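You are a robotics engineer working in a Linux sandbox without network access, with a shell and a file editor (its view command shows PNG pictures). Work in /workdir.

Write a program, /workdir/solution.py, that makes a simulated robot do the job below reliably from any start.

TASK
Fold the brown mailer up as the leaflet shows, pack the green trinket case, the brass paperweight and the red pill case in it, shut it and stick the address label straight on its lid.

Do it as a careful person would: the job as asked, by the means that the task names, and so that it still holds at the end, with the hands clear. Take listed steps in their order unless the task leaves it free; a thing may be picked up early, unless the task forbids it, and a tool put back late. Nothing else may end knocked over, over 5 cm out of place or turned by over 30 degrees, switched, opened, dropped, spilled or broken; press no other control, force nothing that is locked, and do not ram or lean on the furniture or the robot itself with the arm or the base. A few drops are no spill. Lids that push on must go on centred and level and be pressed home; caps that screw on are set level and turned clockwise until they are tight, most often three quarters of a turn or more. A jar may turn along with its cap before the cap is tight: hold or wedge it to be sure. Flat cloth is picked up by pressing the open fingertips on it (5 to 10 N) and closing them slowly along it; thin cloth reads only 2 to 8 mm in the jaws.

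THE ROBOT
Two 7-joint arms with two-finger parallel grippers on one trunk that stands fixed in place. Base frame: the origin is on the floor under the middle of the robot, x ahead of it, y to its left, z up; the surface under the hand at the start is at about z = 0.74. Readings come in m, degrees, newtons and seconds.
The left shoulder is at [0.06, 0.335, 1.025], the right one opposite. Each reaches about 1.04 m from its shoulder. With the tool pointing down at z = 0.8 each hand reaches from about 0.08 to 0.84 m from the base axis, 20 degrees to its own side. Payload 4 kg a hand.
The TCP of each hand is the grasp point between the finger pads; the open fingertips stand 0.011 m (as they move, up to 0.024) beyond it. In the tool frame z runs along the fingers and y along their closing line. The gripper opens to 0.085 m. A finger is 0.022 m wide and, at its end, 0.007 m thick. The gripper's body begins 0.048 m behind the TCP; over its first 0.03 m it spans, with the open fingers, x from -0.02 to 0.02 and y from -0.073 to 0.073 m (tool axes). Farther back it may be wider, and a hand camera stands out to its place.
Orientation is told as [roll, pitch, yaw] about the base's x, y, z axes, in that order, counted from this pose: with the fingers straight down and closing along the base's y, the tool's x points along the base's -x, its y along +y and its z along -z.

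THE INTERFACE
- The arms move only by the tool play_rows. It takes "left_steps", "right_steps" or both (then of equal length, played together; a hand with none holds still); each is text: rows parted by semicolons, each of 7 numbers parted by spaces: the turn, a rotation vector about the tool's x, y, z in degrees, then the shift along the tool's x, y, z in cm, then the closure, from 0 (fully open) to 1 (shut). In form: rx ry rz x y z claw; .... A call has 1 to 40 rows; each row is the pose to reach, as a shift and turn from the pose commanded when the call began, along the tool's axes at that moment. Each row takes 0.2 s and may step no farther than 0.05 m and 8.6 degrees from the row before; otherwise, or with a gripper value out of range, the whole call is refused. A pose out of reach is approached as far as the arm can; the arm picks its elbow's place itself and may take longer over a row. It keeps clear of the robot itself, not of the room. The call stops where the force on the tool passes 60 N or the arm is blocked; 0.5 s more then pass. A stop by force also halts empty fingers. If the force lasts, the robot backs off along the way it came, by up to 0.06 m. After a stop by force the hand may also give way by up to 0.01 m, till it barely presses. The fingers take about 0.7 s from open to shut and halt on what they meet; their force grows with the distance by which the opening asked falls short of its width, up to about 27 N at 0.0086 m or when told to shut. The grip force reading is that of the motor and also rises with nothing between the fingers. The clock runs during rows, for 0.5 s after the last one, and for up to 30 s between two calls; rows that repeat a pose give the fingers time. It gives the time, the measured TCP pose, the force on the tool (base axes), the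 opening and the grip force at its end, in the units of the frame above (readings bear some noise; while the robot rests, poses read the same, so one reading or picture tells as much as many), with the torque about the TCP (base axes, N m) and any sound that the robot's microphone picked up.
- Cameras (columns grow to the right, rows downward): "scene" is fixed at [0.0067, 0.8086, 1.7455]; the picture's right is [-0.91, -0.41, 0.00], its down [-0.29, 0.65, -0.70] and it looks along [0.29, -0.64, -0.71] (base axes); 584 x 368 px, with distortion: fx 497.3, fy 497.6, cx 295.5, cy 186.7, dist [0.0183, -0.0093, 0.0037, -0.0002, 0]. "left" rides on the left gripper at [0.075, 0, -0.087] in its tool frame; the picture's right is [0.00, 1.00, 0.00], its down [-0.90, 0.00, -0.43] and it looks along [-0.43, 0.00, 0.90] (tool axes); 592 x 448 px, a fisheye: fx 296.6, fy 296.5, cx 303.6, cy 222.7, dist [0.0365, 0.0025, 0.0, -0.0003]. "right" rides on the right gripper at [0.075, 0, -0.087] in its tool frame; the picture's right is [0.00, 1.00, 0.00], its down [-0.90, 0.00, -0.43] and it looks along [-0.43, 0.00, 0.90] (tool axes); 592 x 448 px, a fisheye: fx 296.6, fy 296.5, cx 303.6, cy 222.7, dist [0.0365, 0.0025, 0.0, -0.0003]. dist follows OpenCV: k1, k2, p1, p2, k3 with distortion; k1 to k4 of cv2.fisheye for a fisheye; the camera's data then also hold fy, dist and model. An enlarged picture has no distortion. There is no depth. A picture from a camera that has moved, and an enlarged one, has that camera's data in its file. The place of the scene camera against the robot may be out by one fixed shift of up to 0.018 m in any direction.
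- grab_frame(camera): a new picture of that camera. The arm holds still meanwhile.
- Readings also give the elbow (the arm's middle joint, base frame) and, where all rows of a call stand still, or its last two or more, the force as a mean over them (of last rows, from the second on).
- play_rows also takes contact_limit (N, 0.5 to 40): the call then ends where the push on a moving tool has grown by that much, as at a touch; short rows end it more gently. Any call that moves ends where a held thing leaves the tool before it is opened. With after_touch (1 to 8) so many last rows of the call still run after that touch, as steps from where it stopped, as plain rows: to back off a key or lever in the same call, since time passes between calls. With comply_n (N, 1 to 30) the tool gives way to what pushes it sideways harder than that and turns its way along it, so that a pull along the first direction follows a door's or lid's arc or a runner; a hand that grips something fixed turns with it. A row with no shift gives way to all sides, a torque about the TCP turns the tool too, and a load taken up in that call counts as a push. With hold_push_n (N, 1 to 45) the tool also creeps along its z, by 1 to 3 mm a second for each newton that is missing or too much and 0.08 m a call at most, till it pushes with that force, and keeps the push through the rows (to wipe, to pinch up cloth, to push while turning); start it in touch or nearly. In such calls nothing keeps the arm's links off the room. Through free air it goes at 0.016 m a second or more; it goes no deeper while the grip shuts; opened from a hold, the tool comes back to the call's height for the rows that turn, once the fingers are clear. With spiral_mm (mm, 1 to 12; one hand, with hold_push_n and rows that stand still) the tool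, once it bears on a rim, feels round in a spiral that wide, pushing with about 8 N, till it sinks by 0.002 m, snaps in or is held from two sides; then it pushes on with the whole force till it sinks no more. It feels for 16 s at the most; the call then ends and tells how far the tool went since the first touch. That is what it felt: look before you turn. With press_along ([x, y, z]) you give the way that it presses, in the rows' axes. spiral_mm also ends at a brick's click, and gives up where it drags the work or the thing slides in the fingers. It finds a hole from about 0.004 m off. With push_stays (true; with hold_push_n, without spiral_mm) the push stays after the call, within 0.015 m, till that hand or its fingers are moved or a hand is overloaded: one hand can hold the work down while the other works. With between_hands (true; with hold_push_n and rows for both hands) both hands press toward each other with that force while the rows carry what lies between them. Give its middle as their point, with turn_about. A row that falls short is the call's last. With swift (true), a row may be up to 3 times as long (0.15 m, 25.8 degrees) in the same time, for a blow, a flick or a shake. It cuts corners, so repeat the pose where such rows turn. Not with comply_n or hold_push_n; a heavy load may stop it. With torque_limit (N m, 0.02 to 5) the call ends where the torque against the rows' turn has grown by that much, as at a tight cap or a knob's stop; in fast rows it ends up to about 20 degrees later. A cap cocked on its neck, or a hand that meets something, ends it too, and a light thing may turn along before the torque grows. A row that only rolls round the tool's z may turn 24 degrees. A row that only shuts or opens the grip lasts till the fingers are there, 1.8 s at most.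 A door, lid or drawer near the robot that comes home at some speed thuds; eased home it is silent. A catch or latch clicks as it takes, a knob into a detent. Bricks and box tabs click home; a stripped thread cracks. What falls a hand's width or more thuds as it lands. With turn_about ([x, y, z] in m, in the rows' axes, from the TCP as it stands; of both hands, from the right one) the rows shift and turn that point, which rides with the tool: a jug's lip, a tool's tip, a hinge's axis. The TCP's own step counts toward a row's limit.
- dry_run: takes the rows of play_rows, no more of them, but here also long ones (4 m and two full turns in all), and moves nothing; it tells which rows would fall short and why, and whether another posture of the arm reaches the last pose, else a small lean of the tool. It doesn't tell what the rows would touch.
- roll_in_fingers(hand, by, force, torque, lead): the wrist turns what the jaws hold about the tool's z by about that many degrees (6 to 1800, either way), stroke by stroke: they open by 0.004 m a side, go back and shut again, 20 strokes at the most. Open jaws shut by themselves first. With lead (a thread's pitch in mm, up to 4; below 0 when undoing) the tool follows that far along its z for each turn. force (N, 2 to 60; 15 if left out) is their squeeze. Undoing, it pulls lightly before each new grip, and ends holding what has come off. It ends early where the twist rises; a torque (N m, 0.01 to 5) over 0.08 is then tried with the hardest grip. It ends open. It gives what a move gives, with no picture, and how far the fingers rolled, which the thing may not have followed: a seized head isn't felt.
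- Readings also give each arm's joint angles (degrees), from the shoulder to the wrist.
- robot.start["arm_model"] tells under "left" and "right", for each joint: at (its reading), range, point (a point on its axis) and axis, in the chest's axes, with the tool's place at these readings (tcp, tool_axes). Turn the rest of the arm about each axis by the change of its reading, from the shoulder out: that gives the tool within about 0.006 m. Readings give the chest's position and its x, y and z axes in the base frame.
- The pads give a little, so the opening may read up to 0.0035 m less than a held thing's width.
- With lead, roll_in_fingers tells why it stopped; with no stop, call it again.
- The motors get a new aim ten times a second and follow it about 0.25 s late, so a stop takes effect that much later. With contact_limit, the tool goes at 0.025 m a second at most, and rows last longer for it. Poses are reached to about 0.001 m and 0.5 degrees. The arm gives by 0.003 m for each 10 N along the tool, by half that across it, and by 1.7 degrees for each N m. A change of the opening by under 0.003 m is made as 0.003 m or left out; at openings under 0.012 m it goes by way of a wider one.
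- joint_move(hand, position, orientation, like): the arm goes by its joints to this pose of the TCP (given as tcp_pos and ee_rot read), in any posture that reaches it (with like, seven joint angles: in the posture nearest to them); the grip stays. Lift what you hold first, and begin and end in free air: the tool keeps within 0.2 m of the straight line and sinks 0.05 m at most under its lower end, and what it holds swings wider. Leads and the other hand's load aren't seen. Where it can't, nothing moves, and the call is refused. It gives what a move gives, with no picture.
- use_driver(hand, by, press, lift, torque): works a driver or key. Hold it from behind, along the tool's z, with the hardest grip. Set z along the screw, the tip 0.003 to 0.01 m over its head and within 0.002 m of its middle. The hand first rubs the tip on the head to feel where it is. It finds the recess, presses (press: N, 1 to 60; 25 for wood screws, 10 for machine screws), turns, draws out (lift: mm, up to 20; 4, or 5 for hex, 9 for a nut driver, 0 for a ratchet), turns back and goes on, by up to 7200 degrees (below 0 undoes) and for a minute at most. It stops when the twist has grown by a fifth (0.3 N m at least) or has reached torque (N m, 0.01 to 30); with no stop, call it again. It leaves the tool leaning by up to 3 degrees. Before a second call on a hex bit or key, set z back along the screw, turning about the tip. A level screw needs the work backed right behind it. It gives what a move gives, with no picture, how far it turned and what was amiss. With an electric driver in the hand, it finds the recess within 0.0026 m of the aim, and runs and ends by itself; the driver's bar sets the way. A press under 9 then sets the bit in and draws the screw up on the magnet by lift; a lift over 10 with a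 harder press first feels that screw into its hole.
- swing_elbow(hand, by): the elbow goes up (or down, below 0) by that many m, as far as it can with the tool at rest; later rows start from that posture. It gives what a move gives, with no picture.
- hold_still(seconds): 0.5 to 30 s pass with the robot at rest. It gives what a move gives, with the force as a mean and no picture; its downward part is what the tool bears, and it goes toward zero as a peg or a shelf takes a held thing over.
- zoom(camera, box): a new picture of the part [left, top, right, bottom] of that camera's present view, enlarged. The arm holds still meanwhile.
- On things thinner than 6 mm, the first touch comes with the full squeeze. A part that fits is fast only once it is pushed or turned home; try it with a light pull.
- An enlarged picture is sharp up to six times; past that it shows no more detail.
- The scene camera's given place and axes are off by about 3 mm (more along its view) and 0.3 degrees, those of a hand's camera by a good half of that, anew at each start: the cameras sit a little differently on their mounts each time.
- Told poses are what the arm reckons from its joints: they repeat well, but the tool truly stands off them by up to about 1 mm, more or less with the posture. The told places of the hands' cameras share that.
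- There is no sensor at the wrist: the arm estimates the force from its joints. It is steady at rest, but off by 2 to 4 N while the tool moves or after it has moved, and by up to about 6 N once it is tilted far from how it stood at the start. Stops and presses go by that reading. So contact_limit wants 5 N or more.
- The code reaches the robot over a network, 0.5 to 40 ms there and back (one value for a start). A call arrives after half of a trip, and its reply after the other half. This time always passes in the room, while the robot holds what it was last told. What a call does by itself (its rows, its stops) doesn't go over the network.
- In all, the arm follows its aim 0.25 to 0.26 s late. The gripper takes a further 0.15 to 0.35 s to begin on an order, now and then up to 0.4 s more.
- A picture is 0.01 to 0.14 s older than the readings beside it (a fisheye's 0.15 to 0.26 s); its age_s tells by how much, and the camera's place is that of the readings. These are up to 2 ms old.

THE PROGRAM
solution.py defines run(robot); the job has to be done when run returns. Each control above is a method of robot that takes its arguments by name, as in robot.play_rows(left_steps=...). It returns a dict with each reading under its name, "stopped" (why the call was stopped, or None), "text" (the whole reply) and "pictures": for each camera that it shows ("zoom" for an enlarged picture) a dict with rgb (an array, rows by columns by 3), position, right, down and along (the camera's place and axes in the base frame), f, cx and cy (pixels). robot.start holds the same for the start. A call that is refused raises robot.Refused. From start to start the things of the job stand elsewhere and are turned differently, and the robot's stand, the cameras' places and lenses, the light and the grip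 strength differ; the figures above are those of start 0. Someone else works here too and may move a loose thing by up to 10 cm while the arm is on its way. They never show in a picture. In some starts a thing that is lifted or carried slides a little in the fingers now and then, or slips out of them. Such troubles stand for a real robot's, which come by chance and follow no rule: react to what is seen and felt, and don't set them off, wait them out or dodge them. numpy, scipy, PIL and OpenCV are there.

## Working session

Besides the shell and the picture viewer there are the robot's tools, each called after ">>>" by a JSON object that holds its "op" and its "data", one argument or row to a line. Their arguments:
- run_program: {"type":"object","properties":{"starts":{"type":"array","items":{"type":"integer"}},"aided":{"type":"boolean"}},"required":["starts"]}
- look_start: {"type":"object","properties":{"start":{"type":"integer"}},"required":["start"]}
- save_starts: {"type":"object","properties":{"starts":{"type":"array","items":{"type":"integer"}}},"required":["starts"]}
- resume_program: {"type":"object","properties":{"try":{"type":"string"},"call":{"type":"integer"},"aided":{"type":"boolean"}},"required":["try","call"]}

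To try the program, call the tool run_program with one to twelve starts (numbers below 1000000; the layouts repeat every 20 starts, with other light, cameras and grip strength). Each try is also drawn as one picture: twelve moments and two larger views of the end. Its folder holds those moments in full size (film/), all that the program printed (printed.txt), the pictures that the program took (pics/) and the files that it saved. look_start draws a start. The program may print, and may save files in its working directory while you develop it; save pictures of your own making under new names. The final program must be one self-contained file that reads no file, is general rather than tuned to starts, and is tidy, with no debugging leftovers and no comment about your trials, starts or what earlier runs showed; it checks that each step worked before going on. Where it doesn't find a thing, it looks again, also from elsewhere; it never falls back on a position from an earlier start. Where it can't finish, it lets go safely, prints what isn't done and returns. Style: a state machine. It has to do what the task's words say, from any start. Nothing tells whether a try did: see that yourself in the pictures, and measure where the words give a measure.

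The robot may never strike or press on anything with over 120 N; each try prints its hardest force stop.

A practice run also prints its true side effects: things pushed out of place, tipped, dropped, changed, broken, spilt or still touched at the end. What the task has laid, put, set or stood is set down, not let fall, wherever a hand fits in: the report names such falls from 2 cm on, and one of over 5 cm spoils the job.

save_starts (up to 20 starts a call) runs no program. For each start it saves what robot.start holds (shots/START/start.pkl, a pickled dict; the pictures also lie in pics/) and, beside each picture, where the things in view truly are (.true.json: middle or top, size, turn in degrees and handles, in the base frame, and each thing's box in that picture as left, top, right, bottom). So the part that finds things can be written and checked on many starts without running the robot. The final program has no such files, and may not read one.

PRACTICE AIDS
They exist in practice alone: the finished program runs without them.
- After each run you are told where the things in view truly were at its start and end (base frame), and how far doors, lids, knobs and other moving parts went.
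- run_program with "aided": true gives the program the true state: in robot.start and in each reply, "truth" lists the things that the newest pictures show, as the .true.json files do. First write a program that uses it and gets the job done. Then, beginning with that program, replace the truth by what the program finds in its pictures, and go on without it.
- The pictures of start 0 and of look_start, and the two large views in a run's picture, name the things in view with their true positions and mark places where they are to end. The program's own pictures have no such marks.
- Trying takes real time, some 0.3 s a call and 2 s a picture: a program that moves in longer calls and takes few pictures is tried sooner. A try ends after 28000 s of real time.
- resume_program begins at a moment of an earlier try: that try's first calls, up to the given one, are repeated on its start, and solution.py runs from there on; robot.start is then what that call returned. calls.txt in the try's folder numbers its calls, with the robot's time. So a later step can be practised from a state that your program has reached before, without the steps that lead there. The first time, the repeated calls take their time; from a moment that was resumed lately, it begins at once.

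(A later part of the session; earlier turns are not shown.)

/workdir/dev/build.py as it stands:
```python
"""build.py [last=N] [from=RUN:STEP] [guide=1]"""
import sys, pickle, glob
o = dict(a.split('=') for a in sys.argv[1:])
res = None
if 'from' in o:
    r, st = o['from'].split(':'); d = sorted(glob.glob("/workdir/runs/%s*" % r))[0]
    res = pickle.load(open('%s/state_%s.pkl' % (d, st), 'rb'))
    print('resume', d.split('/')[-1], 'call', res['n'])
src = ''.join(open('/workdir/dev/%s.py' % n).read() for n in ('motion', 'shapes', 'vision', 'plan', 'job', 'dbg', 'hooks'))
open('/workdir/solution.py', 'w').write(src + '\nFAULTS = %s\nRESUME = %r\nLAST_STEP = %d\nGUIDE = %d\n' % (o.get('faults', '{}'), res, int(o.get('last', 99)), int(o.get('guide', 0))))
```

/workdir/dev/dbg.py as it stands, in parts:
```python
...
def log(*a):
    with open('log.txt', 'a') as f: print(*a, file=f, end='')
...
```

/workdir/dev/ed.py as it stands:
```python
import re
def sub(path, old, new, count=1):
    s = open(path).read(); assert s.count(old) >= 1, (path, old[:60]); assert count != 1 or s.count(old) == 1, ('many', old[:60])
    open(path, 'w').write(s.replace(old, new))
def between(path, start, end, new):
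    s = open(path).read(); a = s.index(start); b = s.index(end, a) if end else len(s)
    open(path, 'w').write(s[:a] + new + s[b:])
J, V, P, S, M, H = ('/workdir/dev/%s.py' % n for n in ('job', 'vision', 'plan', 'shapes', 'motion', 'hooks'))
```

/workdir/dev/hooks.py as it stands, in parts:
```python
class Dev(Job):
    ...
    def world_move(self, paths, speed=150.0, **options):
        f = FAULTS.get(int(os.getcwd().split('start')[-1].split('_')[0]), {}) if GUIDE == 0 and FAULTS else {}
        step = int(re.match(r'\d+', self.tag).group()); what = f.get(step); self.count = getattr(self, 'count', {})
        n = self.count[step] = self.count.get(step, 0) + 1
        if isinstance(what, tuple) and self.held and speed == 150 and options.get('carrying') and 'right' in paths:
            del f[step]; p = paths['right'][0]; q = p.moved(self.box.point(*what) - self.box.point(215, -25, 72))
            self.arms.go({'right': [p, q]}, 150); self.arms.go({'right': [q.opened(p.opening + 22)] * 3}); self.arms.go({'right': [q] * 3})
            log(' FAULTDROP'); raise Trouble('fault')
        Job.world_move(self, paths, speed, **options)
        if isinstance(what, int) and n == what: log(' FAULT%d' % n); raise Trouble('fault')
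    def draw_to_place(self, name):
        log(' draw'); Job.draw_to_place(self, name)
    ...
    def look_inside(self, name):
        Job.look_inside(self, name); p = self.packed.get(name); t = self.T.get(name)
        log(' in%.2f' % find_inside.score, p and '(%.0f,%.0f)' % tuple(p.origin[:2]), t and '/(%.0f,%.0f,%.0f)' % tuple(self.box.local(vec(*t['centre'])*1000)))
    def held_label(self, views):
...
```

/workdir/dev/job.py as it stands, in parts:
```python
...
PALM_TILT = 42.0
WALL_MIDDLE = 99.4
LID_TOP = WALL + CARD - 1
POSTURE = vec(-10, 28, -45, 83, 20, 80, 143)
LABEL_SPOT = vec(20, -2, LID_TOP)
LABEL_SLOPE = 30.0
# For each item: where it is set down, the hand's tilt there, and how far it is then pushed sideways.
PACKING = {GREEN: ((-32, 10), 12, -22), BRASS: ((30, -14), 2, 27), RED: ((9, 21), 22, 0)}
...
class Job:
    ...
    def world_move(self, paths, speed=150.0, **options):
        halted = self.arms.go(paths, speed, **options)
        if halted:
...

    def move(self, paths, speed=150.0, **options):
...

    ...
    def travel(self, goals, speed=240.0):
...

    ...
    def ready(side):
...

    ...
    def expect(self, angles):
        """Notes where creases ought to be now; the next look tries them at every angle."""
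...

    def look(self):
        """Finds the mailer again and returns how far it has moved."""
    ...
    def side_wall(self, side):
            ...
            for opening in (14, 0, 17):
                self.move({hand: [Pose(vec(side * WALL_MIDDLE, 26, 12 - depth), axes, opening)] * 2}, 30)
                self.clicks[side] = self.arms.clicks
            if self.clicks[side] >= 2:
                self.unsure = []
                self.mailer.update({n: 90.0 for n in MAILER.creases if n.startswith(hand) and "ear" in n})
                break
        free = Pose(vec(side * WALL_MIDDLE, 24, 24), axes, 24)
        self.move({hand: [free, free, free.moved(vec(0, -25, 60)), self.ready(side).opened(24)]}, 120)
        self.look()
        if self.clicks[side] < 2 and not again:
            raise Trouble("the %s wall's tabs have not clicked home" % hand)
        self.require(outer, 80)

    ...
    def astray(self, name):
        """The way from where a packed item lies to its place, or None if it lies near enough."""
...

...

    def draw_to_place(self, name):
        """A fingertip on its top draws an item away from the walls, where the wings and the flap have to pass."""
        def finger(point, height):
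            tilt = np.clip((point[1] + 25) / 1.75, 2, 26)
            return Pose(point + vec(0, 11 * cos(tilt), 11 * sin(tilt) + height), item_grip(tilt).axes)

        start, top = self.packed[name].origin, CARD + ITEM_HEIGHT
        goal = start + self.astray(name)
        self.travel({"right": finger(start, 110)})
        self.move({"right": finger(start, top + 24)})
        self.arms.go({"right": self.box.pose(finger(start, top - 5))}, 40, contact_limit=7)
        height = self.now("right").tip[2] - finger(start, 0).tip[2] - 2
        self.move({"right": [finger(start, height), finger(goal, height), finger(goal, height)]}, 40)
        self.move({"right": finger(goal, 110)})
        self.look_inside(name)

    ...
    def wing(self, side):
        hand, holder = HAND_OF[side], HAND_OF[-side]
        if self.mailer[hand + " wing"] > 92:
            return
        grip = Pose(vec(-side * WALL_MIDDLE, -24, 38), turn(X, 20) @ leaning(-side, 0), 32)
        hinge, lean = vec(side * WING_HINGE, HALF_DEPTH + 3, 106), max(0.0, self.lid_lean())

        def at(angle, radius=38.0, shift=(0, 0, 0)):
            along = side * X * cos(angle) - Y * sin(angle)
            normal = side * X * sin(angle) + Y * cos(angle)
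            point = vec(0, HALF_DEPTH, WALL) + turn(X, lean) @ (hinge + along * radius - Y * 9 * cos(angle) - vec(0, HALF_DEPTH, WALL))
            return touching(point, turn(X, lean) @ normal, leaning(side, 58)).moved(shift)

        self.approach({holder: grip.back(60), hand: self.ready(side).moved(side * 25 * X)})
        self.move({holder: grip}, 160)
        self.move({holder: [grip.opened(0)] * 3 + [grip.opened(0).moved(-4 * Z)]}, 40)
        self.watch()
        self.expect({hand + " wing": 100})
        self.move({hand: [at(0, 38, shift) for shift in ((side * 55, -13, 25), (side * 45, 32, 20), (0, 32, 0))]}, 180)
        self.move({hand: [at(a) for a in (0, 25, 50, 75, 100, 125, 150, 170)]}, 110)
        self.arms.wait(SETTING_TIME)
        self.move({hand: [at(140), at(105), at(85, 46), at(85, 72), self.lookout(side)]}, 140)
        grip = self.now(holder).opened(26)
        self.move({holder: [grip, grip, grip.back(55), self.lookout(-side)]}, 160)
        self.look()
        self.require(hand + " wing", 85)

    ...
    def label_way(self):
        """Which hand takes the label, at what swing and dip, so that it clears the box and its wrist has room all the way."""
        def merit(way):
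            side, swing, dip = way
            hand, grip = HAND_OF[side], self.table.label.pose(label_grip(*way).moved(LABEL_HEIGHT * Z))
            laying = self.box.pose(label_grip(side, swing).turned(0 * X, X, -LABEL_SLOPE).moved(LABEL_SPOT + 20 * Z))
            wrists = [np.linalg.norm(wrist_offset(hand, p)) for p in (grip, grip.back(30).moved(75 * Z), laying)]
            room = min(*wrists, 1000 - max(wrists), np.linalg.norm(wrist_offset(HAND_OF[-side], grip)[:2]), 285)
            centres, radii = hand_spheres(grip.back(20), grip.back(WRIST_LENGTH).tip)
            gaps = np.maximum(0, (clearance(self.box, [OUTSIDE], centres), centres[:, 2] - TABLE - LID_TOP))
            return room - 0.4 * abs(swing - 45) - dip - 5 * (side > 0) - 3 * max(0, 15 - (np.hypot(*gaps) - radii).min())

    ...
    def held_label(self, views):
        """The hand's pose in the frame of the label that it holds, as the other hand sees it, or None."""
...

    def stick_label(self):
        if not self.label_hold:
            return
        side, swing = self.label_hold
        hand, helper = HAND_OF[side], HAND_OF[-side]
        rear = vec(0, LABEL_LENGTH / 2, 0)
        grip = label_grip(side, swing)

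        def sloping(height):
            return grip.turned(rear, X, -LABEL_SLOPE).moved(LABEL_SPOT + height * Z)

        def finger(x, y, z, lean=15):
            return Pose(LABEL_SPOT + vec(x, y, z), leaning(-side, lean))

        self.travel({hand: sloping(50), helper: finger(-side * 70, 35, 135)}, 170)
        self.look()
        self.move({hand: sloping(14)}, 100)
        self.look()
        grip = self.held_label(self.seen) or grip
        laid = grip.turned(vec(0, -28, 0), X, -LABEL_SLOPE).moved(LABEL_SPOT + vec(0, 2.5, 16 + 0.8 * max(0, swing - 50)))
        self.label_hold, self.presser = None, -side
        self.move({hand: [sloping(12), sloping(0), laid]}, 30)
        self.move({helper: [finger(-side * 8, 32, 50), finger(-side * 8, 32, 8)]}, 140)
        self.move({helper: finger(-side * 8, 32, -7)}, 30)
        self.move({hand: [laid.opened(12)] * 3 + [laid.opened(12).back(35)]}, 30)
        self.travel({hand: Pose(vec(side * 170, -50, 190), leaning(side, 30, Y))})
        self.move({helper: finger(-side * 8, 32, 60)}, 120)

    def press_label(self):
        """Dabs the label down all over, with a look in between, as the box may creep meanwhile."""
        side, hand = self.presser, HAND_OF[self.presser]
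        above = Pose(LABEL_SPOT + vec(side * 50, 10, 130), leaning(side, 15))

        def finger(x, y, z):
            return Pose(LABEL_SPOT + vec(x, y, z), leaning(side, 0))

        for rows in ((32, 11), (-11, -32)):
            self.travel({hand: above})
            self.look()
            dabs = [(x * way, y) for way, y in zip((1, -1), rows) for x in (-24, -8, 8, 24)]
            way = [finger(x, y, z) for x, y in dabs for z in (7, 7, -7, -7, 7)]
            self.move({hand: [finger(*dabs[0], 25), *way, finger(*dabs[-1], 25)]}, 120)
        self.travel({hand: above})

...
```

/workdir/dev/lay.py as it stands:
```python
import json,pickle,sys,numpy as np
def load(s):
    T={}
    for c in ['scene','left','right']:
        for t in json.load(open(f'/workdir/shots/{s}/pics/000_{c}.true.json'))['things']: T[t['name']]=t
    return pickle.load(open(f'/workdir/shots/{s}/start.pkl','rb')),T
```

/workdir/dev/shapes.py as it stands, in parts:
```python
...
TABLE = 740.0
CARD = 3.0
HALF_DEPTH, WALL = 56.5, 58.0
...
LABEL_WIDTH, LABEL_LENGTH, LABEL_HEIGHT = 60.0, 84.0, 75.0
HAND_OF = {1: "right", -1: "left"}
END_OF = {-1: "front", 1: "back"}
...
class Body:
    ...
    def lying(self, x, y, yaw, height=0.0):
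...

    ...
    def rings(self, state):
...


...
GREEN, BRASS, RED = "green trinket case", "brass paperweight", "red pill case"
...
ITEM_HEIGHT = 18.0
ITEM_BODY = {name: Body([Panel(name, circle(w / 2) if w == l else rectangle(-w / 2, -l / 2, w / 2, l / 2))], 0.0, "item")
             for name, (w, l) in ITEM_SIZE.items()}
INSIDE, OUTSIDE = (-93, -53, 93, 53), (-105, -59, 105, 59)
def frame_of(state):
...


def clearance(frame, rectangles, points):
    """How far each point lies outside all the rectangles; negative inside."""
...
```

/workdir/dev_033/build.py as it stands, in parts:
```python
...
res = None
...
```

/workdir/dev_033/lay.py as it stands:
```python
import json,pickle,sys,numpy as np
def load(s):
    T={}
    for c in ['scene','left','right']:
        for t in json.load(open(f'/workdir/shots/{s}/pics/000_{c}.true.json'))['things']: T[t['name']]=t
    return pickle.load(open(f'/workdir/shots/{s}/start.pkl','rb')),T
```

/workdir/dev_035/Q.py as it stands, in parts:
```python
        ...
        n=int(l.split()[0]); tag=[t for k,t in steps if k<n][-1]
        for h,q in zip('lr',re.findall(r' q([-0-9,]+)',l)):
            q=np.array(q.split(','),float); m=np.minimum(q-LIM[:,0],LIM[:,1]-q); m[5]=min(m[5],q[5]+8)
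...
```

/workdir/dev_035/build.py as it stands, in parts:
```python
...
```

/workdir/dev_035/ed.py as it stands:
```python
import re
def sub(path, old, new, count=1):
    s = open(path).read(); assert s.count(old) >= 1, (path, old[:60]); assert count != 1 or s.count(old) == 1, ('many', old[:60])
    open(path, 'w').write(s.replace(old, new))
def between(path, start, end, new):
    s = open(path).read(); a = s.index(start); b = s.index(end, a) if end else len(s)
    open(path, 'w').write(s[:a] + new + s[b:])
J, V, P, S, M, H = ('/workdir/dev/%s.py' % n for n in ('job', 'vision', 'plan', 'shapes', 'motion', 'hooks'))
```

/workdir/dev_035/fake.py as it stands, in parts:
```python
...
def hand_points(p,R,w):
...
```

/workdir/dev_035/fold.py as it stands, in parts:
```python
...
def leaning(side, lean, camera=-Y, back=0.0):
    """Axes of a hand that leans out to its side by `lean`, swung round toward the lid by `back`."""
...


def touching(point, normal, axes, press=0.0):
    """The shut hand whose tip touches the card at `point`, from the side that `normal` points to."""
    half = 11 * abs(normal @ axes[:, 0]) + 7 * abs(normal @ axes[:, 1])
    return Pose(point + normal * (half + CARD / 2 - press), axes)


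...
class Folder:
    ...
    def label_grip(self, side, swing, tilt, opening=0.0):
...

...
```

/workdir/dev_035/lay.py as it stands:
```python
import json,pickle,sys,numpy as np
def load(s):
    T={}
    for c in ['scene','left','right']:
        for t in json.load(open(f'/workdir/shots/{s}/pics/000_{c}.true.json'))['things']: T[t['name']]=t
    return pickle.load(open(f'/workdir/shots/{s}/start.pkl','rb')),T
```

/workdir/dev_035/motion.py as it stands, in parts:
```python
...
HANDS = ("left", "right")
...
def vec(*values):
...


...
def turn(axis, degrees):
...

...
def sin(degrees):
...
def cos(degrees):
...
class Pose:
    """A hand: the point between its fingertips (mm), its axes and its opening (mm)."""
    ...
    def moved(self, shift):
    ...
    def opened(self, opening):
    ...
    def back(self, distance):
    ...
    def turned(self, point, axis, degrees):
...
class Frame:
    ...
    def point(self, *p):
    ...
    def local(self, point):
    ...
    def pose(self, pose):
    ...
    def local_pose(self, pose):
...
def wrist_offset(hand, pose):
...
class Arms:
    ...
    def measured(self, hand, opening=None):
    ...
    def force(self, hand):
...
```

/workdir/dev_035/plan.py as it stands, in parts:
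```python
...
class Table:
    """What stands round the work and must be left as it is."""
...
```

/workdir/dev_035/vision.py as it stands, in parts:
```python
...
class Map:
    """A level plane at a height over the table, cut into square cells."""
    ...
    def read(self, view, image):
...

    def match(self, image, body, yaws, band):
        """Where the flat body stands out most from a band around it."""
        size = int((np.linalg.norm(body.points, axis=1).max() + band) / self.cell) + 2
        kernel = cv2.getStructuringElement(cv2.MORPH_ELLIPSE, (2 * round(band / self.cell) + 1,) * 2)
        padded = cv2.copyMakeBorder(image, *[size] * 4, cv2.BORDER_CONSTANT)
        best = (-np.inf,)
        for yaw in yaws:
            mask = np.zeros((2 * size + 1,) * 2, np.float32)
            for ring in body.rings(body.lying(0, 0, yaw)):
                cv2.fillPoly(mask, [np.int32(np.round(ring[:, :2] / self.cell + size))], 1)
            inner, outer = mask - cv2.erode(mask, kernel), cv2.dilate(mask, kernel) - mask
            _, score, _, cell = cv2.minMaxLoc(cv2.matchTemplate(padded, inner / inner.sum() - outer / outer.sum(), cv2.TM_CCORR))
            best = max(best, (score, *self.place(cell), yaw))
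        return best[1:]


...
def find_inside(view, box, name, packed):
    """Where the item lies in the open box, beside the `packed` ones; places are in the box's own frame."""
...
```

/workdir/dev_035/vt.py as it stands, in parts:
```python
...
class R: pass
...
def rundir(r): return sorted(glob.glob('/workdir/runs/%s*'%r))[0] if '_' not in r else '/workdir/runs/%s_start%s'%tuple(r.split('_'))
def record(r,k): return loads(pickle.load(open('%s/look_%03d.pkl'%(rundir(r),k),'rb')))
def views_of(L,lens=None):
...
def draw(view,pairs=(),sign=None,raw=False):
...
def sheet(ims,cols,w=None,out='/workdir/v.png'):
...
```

```bash
cd /workdir; cat > /tmp/lab2.py <<'E'
exec(open('/workdir/dev/vt.py').read())
for r in sys.argv[1:]:
    d=rundir(r); ks=sorted(int(f[-7:-4]) for f in glob.glob(d+'/look_*.pkl'))[-6:]
    print('==',r,end=' ')
    for k in ks:
        L=record(r,k)
        if int(re.match(r'\d+',L['tag']).group())<19: continue
        t=L['T'].get('address label'); m=L['T'].get('brown mailer') or L['T'].get('brown mailer lid'); s=L['mailer']
        b=frame_of(s)
        print('| %s lab%s box%s'%(L['tag'][:2],t and np.int32(np.round(vec(*t['centre'])*1000))[:2], m and np.int32(np.round(vec(*m['centre'])*1000))[:2]),end=' ')
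    print()
E
python3 /tmp/lab2.py 035_22 035_24 035_5 035_29 035_32 035_33 035_38 036_3 036_4 036_10 036_15; tail -22 runs/036_start15/trace.txt | sed -E 's/ q[-0-9,]+//g' | head -14
```

```text
== 035_22 | 19 lab[ 520 -111] box[517 -92] | 19 lab[ 519 -110] box[517 -92] | 20 lab[ 518 -101] box[515 -83] 
== 035_24 | 19 lab[ 516 -111] box[515 -90] | 19 lab[ 516 -111] box[515 -90] | 20 lab[ 512 -114] box[516 -91] 
== 035_5 | 19 lab[527 -92] box[527 -71] | 19 lab[527 -91] box[527 -71] | 20 lab[524 -93] box[527 -72] 
== 035_29 | 19 lab[ 521 -113] box[517 -92] | 19 lab[ 521 -114] box[517 -92] | 20 lab[ 519 -102] box[517 -83] 
== 035_32 | 19 lab[528 -88] box[525 -68] | 19 lab[528 -90] box[525 -68] | 20 lab[525 -75] box[524 -56] 
== 035_33 | 19 lab[ 517 -115] box[515 -93] | 19 lab[ 517 -115] box[515 -93] | 20 lab[ 518 -102] box[515 -83] 
== 035_38 | 19 lab[ 516 -111] box[514 -90] | 19 lab[ 515 -111] box[514 -90] | 20 lab[515 -99] box[513 -80] 
== 036_3 | 19 lab[526 -91] box[521 -70] | 19 lab[525 -90] box[521 -70] | 20 lab[522 -91] box[521 -70] | 20 lab[522 -91] box[521 -70] | 21 lab[522 -91] box[521 -70] 
== 036_4 | 19 lab[ 517 -111] box[517 -92] | 19 lab[ 518 -113] box[517 -92] | 20 lab[ 509 -107] box[517 -92] | 20 lab[ 509 -107] box[517 -92] | 21 lab[ 509 -107] box[517 -92] 
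== 036_10 | 19 lab[529 -86] box[526 -70] | 19 lab[529 -91] box[526 -70] | 20 lab[520 -85] box[526 -69] | 20 lab[520 -85] box[526 -69] | 21 lab[520 -85] box[526 -69] 
== 036_15 | 19 lab[526 -86] box[525 -68] | 19 lab[526 -88] box[525 -68] | 20 lab[517 -83] box[525 -68] | 20 lab[517 -83] box[525 -68] | 21 lab[517 -83] box[525 -67] 
527 play t820 l[500 287 913] F[0 0 0] w0.3 r[535 244 983] F[1 2 1] w85.3
528 hold t822 l[500 288 913] F[0 0 1] w0.3 r[535 244 983] F[1 2 1] w85.3
530 play t826 l[495 -49 888] F[1 0 1] w0.3 r[ 564 -161  957] F[0 3 0] w0.0
531 hold t827 l[495 -50 888] F[1 0 1] w0.3 r[ 564 -161  957] F[0 3 0] w0.0
534 play t829 l[495 -52 853] F[0 0 0] w0.3 r[ 564 -161  957] F[0 3 0] w0.0
535 hold t830 l[495 -51 853] F[0 0 0] w0.3 r[ 564 -161  957] F[0 3 0] w0.0
538 play t832 l[488 -50 837] F[-1 -1 11] w0.3 r[ 564 -161  957] F[0 3 0] w0.0
539 play t834 l[488 -50 837] F[-1 -1 11] w0.3 r[ 556 -101  830] F[1 1 1] w0.0
540 play t835 l[489 -50 836] F[-2 -2 13] w0.3 r[ 556 -100  824] F[-2  1 17] w0.0
541 play t838 l[475 -17 835] F[0 0 1] w11.9 r[ 556 -100  824] F[-2  1 16] w0.0
542 play t843 l[462 110 950] F[-1  0  0] w0.0 r[ 556 -100  824] F[-2  1 16] w0.0
543 play t845 l[462 110 950] F[-1  0  0] w0.0 r[ 557 -101  883] F[2 0 0] w0.0
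544 play t847 l[462 110 950] F[-1 -1  0] w0.0 r[ 537 -144  953] F[1 1 1] w0.0
545 hold t848 l[462 110 950] F[-1 -1  0] w0.0 r[ 537 -144  952] F[1 1 1] w0.0
```

```bash
cd /workdir; ls runs/036_start7/trouble_19*; python3 - <<'E'
import cv2, numpy as np
a=cv2.imread('/workdir/runs/036_start7/trouble_19_1_r.png'); b=cv2.imread('/workdir/runs/036_start7/trouble_19_1_l.png')
cv2.imwrite('/workdir/v.png',np.hstack([a,b]))
E
for s in 22 24 5 27 29 32 33 77; do echo -n "$s: "; grep -v hold runs/035_start$s/trace.txt | tail -12 | sed -E 's/ q[-0-9,]+//g' | awk '{print}' | grep -B3 -E "w1[12]\.[0-9]" | head -4 | sed -E 's/^[0-9]+ play t[0-9]+ //; s/[lr]\[[- 0-9]+\] //g' | tr '\n' '|'; echo; done
```

```text
runs/036_start7/trouble_19_1_l.png
runs/036_start7/trouble_19_1_r.png
runs/036_start7/trouble_19_1_s.png
22: F[-2 -3  0] w0.4 F[-1  0  0] w0.0|F[-2 -4  0] w0.4 F[0 0 0] w0.0|F[-1 -4  0] w0.4 F[-4 -3 15] w0.0|F[-1 -5  0] w12.0 F[-4 -3 15] w0.0|
24: F[-2 -2  0] w0.0 F[-3  0 29] w0.4|F[0 0 2] w0.0 F[-3  0 29] w0.4|F[-4  2 13] w0.0 F[-2  1 28] w0.4|F[-3  0 12] w0.0 F[-2 -1  2] w12.0|
5: F[-1  0  0] w0.0 F[ 2  0 29] w0.4|F[0 1 0] w0.0 F[ 2  0 28] w0.4|F[-2  4 12] w0.0 F[ 3  1 27] w0.4|F[-2  3 12] w0.0 F[1 1 0] w12.0|
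27: F[0 0 0] w0.0 F[-1  0 24] w0.4|F[-1  0  1] w0.0 F[-1  0 24] w0.4|F[-3  4 15] w0.0 F[-1  0 23] w0.4|F[-4  4 17] w0.0 F[0 1 2] w12.0|
29: F[0 0 1] w0.4 F[1 0 0] w0.0|F[0 0 1] w0.4 F[ 0 -2  2] w0.0|F[2 0 1] w0.4 F[-5 -2 16] w0.0|F[0 0 0] w12.1 F[-5 -2 16] w0.0|
32: F[ 0 -3 -1] w0.4 F[0 0 1] w0.0|F[-1 -3 -1] w0.4 F[0 0 1] w0.0|F[ 0 -2 -2] w0.4 F[-4 -4 19] w0.0|F[-2 -3 -3] w12.0 F[-4 -4 18] w0.0|
33: F[ 0  1 -1] w0.3 F[-1  0  2] w0.0|F[ 0  2 -1] w0.3 F[-1  0  2] w0.0|F[ 1  1 -1] w0.3 F[-5 -3 19] w0.0|F[ 0  0 -3] w11.9 F[-5 -3 19] w0.0|
77: F[-2  0  2] w0.3 F[0 0 0] w0.0|F[-2  0  0] w0.3 F[ 1 -2  0] w0.0|F[-1  2 -1] w0.3 F[-1 -3 12] w0.0|F[0 0 0] w12.0 F[-1 -3 12] w0.0|
```

View /workdir/v.png

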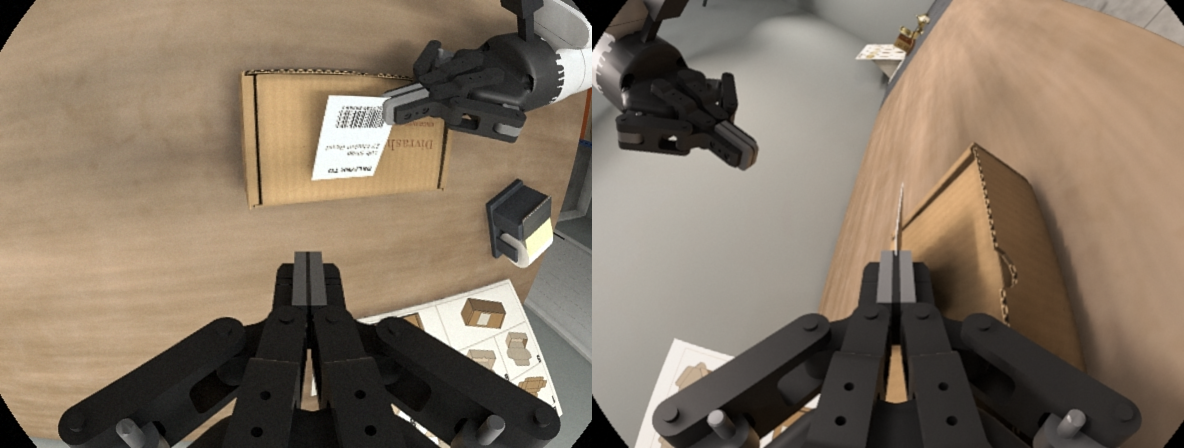

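```bash
cd /workdir; for s in 3 4 10; do grep -v hold runs/036_start$s/trace.txt | tail -22 | sed -E 's/ q[-0-9,]+//g' | grep -B3 -E "w1[12]\.[0-9]" | head -4 | sed -E 's/^[0-9]+ play t[0-9]+ //; s/[lr]\[[- 0-9]+\] //g' | tr '\n' '|'; echo; done
cat > /tmp/cl.py <<'E'
exec(open('/workdir/dev/vt.py').read())
import fake
def laid(side,swing,phi,a=21,c=9):
    g=label_grip(side,swing); b=42-g.tip[1]-a-c; r=b/math.radians(phi)
    p=g.turned(g.tip,X,-phi)
    return Pose(vec(g.tip[0],42-a-r*sin(phi)-c*cos(phi),r*(1-cos(phi))+c*sin(phi))+LABEL_SPOT,p.axes)
def gap(p):
    P=fake.hand_points(p.tcp,p.axes,p.opening)
    d=np.maximum(np.array([-105,-60,0])-P,P-np.array([105,60,61]))
    return (np.linalg.norm(np.maximum(d,0),axis=1)+np.minimum(d.max(1),0)).min()
for side in (-1,1):
  for swing in (30,40,50,60,70):
    g=label_grip(side,swing)
    old=g.turned(vec(0,-28,0),X,-30).moved(LABEL_SPOT+vec(0,2.5,16)); new=old.moved(0.8*max(0,swing-50)*Z)
    print(side,swing,'old %.0f 036 %.0f slop %.0f|'%(gap(old),gap(new),gap(g.turned(vec(0,42,0),X,-30).moved(LABEL_SPOT))),' '.join('%d:%.0f/%.0f'%(phi,gap(laid(side,swing,phi)),gap(laid(side,swing,phi).opened(12))) for phi in (30,35,40,45,50,55,60)))
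E
python3 /tmp/cl.py
```

```text
F[2 1 0] w0.0 F[-2  0  0] w0.4|F[1 0 0] w0.0 F[-1  0  0] w0.4|F[-1  4 12] w0.0 F[-1  0  0] w0.4|F[-1  3 11] w0.0 F[-1 -1  0] w12.1|
F[-1  2  4] w0.3 F[ 0 -1  1] w0.0|F[-1  3  4] w0.3 F[0 0 0] w0.0|F[0 1 3] w0.3 F[-4 -2 15] w0.0|F[ 0  3 -2] w12.0 F[-3 -1 14] w0.0|
F[-3  0  8] w0.4 F[-1 -2 -1] w0.0|F[-2  0  7] w0.4 F[ 0 -2 -1] w0.0|F[-1  0  8] w0.4 F[-4 -3 14] w0.0|F[0 0 2] w12.0 F[-4 -3 14] w0.0|
-1 30 old 6 036 6 slop 22| 30:4/-1 35:7/2 40:9/5 45:12/7 50:14/10 55:16/12 60:18/15
-1 40 old 1 036 1 slop 16| 30:0/-2 35:4/1 40:8/4 45:11/6 50:13/9 55:15/11 60:17/14
-1 50 old -3 036 -3 slop 11| 30:-4/-3 35:1/-2 40:5/1 45:9/5 50:12/8 55:13/10 60:15/12
-1 60 old -6 036 -3 slop 2| 30:-8/-9 35:-3/-7 40:-1/-4 45:1/1 50:6/4 55:11/9 60:14/11
-1 70 old -11 036 -4 slop -4| 30:-11/-15 35:-10/-12 40:-8/-8 45:-6/-4 50:-1/-3 55:3/1 60:8/6
1 30 old 6 036 6 slop 22| 30:4/-1 35:7/2 40:9/5 45:12/7 50:14/10 55:16/12 60:18/15
1 40 old 1 036 1 slop 16| 30:0/-2 35:4/1 40:8/4 45:11/6 50:13/9 55:15/11 60:17/14
1 50 old -3 036 -3 slop 11| 30:-4/-3 35:1/-2 40:5/1 45:9/5 50:12/8 55:13/10 60:15/12
1 60 old -6 036 -3 slop 2| 30:-8/-9 35:-3/-7 40:-1/-4 45:1/1 50:6/4 55:11/9 60:14/11
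1 70 old -11 036 -4 slop -4| 30:-11/-15 35:-10/-12 40:-8/-8 45:-6/-4 50:-1/-3 55:3/1 60:8/6
```

```bash
cd /workdir; python3 - <<'E'
exec(open('dev/ed.py').read())
sub(P,'''def touching(point''','''def label_sloping(grip, slope, height):
    """The hand that holds the label straight, with its rear edge at `height` over its spot on the lid."""
    return grip.turned(vec(0, LABEL_LENGTH / 2, 0), X, -slope).moved(LABEL_SPOT + height * Z)


def label_laid(grip, slope):
    """The hand that holds the label curved, so that its rear part lies flat on its spot."""
    flat, pinched = 21.0, 9.0
    radius = (LABEL_LENGTH / 2 - grip.tip[1] - flat - pinched) / math.radians(slope)
    tip = vec(grip.tip[0], LABEL_LENGTH / 2 - flat - radius * sin(slope) - pinched * cos(slope), radius * (1 - cos(slope)) + pinched * sin(slope))
    return Pose(LABEL_SPOT + tip, turn(X, -slope) @ grip.axes)


def label_slopes(swing):
    """The hand's slope at the first touch and when the label is laid; the more it is swung, the nearer its knuckle is to the lid."""
    return max(30.0, 1.3 * swing - 45), max(32.0, 1.3 * swing - 30)


def touching(point''')
sub(J,'''LID_TOP = WALL + CARD - 1
''','')
sub(J,'''LABEL_SPOT = vec(20, -2, LID_TOP)
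LABEL_SLOPE = 30.0
''','')
sub(S,'''HAND_OF = {1''','''LID_TOP = WALL + CARD - 1
LABEL_SPOT = vec(20, -2, LID_TOP)
HAND_OF = {1''')
sub(J,'''            laying = self.box.pose(label_grip(side, swing).turned(0 * X, X, -LABEL_SLOPE).moved(LABEL_SPOT + 20 * Z))
            wrists = [np.linalg.norm(wrist_offset(hand, p)) for p in (grip, grip.back(30).moved(75 * Z), laying)]''',
'''            laying = self.box.pose(label_laid(label_grip(side, swing), label_slopes(swing)[1]))
            wrists = [np.linalg.norm(wrist_offset(hand, p)) for p in (grip, grip.back(30).moved(75 * Z), laying)]''')
between(J,'        rear = vec(0, LABEL_LENGTH / 2, 0)\n        grip = label_grip(side, swing)\n','    def press_label','''        grip, (slope, steep) = label_grip(side, swing), label_slopes(swing)

        def finger(x, y, z):
            return Pose(LABEL_SPOT + vec(-side * x, y, z), leaning(-side, 15))

        self.travel({hand: label_sloping(grip, slope, 50), helper: finger(70, 35, 135)}, 170)
        self.look()
        self.move({hand: label_sloping(grip, slope, 14)}, 100)
        self.look()
        grip = self.held_label(self.seen) or grip
        laid = label_laid(grip, steep)
        self.move({hand: [label_sloping(grip, slope, 12), label_sloping(grip, slope, 0), laid]}, 30)
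        self.move({helper: [finger(2, 42, 55), finger(2, 33, 9)]}, 140)
        self.move({helper: finger(2, 33, -7)}, 30)
        self.label_hold, self.presser = None, -side
        self.move({hand: [laid.opened(12)] * 3 + [laid.opened(12).back(35)]}, 30)
        self.travel({hand: Pose(vec(side * 170, -50, 190), leaning(side, 30, Y))})
        self.move({helper: finger(2, 33, 60)}, 120)

''')
# wall top press
sub(J,'''        self.move({hand: [free, free, free.moved(vec(0, -25, 60)), self.ready(side).opened(24)]}, 120)
''','''        over = Pose(vec(side * (WALL_MIDDLE - 2), -4, WALL + CARD + 11 * sin(PALM_TILT) + 12), axes)
        self.move({hand: [free, free, over.opened(24), over, over]}, 120)
        if self.clicks[side] >= 2:
            self.move({hand: [over.moved(-28 * Z), over]}, 40)
        self.move({hand: [over.moved(20 * Z), self.ready(side)]}, 120)
''')
sub(J,'for a in (0, 25, 50, 75, 100, 125, 150, 170)]','for a in (0, 25, 50, 75, 100, 125, 145, 163)]')
sub(J,'self.expect({hand + " wing": 100})','self.expect({hand + " wing": 96})')
E
cat > /tmp/fi.py <<'E'
exec(open('/workdir/dev/vt.py').read())
ims=[]
for k in range(44,56):
    try: L=record('036_16',k)
    except Exception: break
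    print(k,L['tag'],L['hands'],end='; ')
E
python3 /tmp/fi.py; python3 dev/build.py; python3 dev/fake.py 3 4 7 11 15
```

```text
44 12pack ['right']; 45 12pack ['left', 'right']; 46 12pack ['left', 'right']; 47 13pack ['right']; 48 13pack ['left', 'right']; 49 13pack ['left', 'right']; 50 13pack ['left', 'right']; 51 13pack ['right']; 52 13pack ['right']; 53 13pack ['right']; 54 13pack ['right']; 55 13pack ['right']; 3 t=503 (450,-210,-94) (510,-130,-87) (520,-70,-87) 2front_[hh=8] 14wing[j:l7=3] 15wing[j:l7=3]
4 t=493 (470,-60,-87) (510,-90,-87) 2front_[hh=8] 14wing[j:l7=2] 15wing[j:l7=3]
7 t=501 (480,-60,-87) (500,-140,-87) (520,-70,-87) 2front_[hh=8] 15wing[j:l7=3]
11 t=498 (480,-110,-87) (480,-180,-80) (520,-110,-87) 2front_[hh=8] 6ears[j:r7=1] 14wing[j:l7=2] 15wing[j:l7=2]
15 t=501 (470,-60,-87) (510,-150,-87) (520,-70,-87) 2front_[hh=8] 14wing[j:l7=2] 15wing[j:l7=3]
```

```bash
cd /workdir; python3 - <<'E'
exec(open('dev/ed.py').read())
between(V,'def find_inside',None,'''def find_inside(view, box, name, packed):
    """Where the item lies in the open box, beside the `packed` ones or on top of one; places are in the box's own frame."""
    for below in (0, ITEM_HEIGHT):
        plane = Map(box.origin[:2] - 130, box.origin[:2] + 130, 2, below + ITEM_HEIGHT)
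        image = np.clip(plane.read(view, view.signs["item"]), 0, 1)
        image *= clearance(box, [INSIDE], plane.points).reshape(image.shape) < 0

        def footprint(item, x, y, yaw):
            ring = ITEM_BODY[item].rings(ITEM_BODY[item].lying(x, y, yaw))[0]
            return cv2.fillPoly(np.zeros(image.shape, np.uint8), [np.int32(np.round((ring[:, :2] - plane.low) / plane.cell))], 1)

        if below:
            redness, yellowness, _ = cv2.split(plane.read(view, view.relative))
            image *= (redness > 0.05) & (yellowness < 0.09) if name == RED else redness > -0.12
        else:
            for other, place in packed.items():
                image[cv2.dilate(footprint(other, *box.point(place.origin)[:2], box.yaw + place.yaw), np.ones((5, 5))) > 0] *= 0.4
        x, y, yaw = plane.match(image, ITEM_BODY[name], range(0, 180, 10 if name == GREEN else 180), 10)
        find_inside.score = image[footprint(name, x, y, yaw) > 0].mean()
        if find_inside.score > 0.7:
            return Frame(box.local(vec(x, y, TABLE + below)), yaw - box.yaw)
    return None
''')
E
cat > /tmp/fi.py <<'E'
exec(open('/workdir/dev/vt.py').read())
ims=[]
P0={GREEN:Frame((-54,10,0),0),BRASS:Frame((57,-14,0),0)}
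for r,k,name,pk in (('036_16',50,RED,P0),('036_16',46,RED,P0),('036_16',43,BRASS,{GREEN:P0[GREEN]})):
    L=record(r,k); V=views_of(L); b=frame_of(L['mailer']); p=find_inside(V[1],b,name,pk); t=L['T'].get(name)
    print(k,L['tag'],'%.2f'%find_inside.score,p and p.origin, t and b.local(vec(*t['centre'])*1000)); ims.append(draw(V[1]))
sheet(ims,3,400)
# false positives over all runs: looks into the box before an item is there
for d in sorted(glob.glob('/workdir/runs/03[56]*')):
    r=d.split('/')[-1].replace('start',''); out=[]
    for f in sorted(glob.glob(d+'/look_*.pkl'))[25:]:
        L=record(r,int(f[-7:-4]))
        if L['tag'] not in('11pack','12pack') or len(L['hands'])<2: continue
        rr=R(); rr.start=L['reading']; b=frame_of(L['mailer']); tip=b.local_pose(Arms(rr).measured('right')).tip
        if np.linalg.norm(tip-vec(20,-20,135))>25: continue
        V=views_of(L); name=BRASS if L['tag']=='11pack' else RED
        pk={n:Frame(b.local(vec(*L['T'][n]['centre'])*1000)*(1,1,0),L['T'][n]['yaw']-b.yaw) for n in (GREEN,BRASS) if n!=name and n in L['T'] and abs(b.local(vec(*L['T'][n]['centre'])*1000)[0])<90}
        find_inside(V[1],b,name,pk); out.append('%s%.2f'%(name[0],find_inside.score))
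    print(r,*out,end=' | ')
E
python3 /tmp/fi.py
```

```text
50 13pack 0.72 [ 69.4 -11.9  18. ] [ 68.8 -14.   29. ]
46 12pack 0.02 None [353.4 -85.2   9. ]
43 11pack 0.64 None [402.1  23.7   8. ]
035_22 b0.63 r0.03 | 035_24 b0.63 r0.04 | 035_27 b0.65 r0.01 | 035_29 b0.51 r0.01 | 035_30 b0.68 r0.05 | 035_32 b0.57 r0.01 | 035_33 b0.61 r0.01 | 035_35 b0.67 r0.02 | 035_38 b0.62 r0.01 | 035_5 b0.63 r0.04 | 035_77 b0.67 r0.01 | 036_10 b0.57 r0.02 | 036_15 b0.62 r0.01 | 036_16 b0.64 r0.02 | 036_3 b0.64 b0.63 r0.04 | 036_4 b0.62 r0.04 | 036_7 b0.68 r0.01 r0.01 | 
```

View /workdir/v.png

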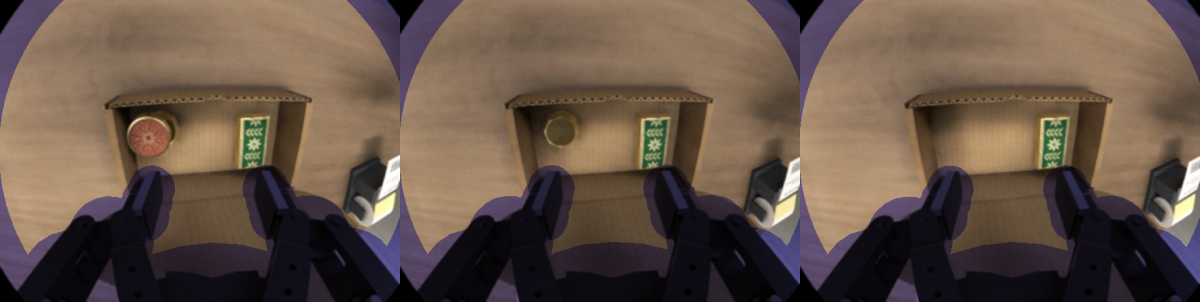

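```bash
cd /workdir; python3 - <<'E'
exec(open('dev/ed.py').read())
between(V,'def find_inside',None,'''def find_inside(view, box, name, packed):
    """Where the item lies in the open box, beside the `packed` ones; places are in the box's own frame.

    The pill case is carried in over the paperweight, so it is also sought on top of that, by its colour.
    """
    for below, enough in ((0.0, 0.7), (ITEM_HEIGHT, 0.45))[:2 if name == RED else 1]:
        plane = Map(box.origin[:2] - 130, box.origin[:2] + 130, 2, below + ITEM_HEIGHT)
        image = np.clip(plane.read(view, view.signs["item"]), 0, 1)
        image *= clearance(box, [INSIDE], plane.points).reshape(image.shape) < 0
        if below:
            redness, yellowness, _ = cv2.split(plane.read(view, view.relative))
            image *= (redness > 0.05) & (yellowness < 0.09)
        else:
            for other, place in packed.items():
                taken = plane.footprint(ITEM_BODY[other], *box.point(place.origin)[:2], box.yaw + place.yaw)
                image[cv2.dilate(taken, np.ones((5, 5))) > 0] *= 0.4
        x, y, yaw = plane.match(image, ITEM_BODY[name], range(0, 180, 10 if name == GREEN else 180), 10)
        if image[plane.footprint(ITEM_BODY[name], x, y, yaw) > 0].mean() > enough:
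            return Frame(box.local(vec(x, y, TABLE + below)), yaw - box.yaw)
    return None
''')
sub(V,'''    def match(self, image, body''','''    def footprint(self, body, x, y, yaw):
        cells = [np.int32(np.round((ring[:, :2] - self.low) / self.cell)) for ring in body.rings(body.lying(x, y, yaw))]
        return cv2.fillPoly(np.zeros(self.points.shape[:2], np.uint8), cells, 1)

    def match(self, image, body''')
sub(H,"log(' in%.2f' % find_inside.score, p and '(%.0f,%.0f)' % tuple(p.origin[:2]),","log(' in', p and '(%.0f,%.0f)' % tuple(p.origin[:2]),")
sub(J,'''        start, top = self.packed[name].origin, CARD + ITEM_HEIGHT
        goal = start + self.astray(name)
''','''        start, top = self.packed[name].origin, CARD + ITEM_HEIGHT
        goal = start + self.astray(name) * (1, 1, 0)
''')
sub(H,'''    def draw_to_place''','''    def stick_label(self):
        log(' way', self.label_hold); Job.stick_label(self)
    def draw_to_place''')
sub(H,'''        Job.world_move(self, paths, speed, **options)
''','''        Job.world_move(self, paths, speed, **options)
        if step == 19 and speed == 30: log(' F', *[int(self.arms.force(h)[2]) for h in HANDS])
''')
E
sed -i 's/find_inside.score/0/g' /tmp/fi.py; python3 /tmp/fi.py | head -3; python3 dev/build.py; dev/F | sed -E 's/1[45]wing\[j:l7=.\] ?//g; s/\([-0-9,]+\) //g'
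```

```text
50 13pack 0.00 [ 69.4 -11.9  18. ] [ 68.8 -14.   29. ]
46 12pack 0.00 None [353.4 -85.2   9. ]
43 11pack 0.00 None [402.1  23.7   8. ]
0 t=491 
1 t=500 
2 t=494 
3 t=503 
4 t=493 
5 t=503 8side_w[disp=11] 
6 t=502 6ears[j:r7=1] 15wing[j:l7=3 disp=9]
7 t=501 
8 t=495 
9 t=488 
10 t=503 
11 t=498 6ears[j:r7=1] 
12 t=500 15wing[j:l7=3 disp=13]
13 t=489 
14 t=490 
15 t=501 
16 t=500 6ears[j:r7=2] 
17 t=499 
18 t=490 
19 t=503 6ears[j:r7=1] 15wing[j:l7=3 disp=9]
```

```bash
cd /workdir; cat > /tmp/ways.py <<'E'
exec(open('/workdir/dev/vt.py').read())
from lay import load
for n in range(20):
    st,T=load(n); tr,bx=pickle.load(open('/tmp/fk/trace%d.pkl'%n,'rb'))
    r=R(); r.start=st; J=Job(r); J.box=Frame(*bx[-1]); t=T['address label']
    J.table=Table(0,Frame((*vec(*t['centre'][:2])*1000,TABLE),t['yaw']),None)
    print(n,J.label_way(),end='; ')
E
python3 /tmp/ways.py
```

```text
0 (-1, 40, 8); 1 (-1, 50, 8); 2 (-1, 40, 8); 3 (1, 50, 14); 4 (1, 50, 8); 5 (1, 50, 8); 6 (-1, 40, 8); 7 (-1, 70, 8); 8 (-1, 40, 8); 9 (-1, 40, 8); 10 (-1, 70, 8); 11 (-1, 40, 8); 12 (-1, 40, 8); 13 (-1, 40, 8); 14 (-1, 50, 8); 15 (-1, 70, 8); 16 (-1, 70, 8); 17 (-1, 40, 8); 18 (-1, 40, 8); 19 (-1, 40, 8); 
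```

```bash
cd /workdir; python3 dev/build.py 'faults={56:{13:(48,-12,60)},47:{19:3}}'
```

```text
(no output)
```

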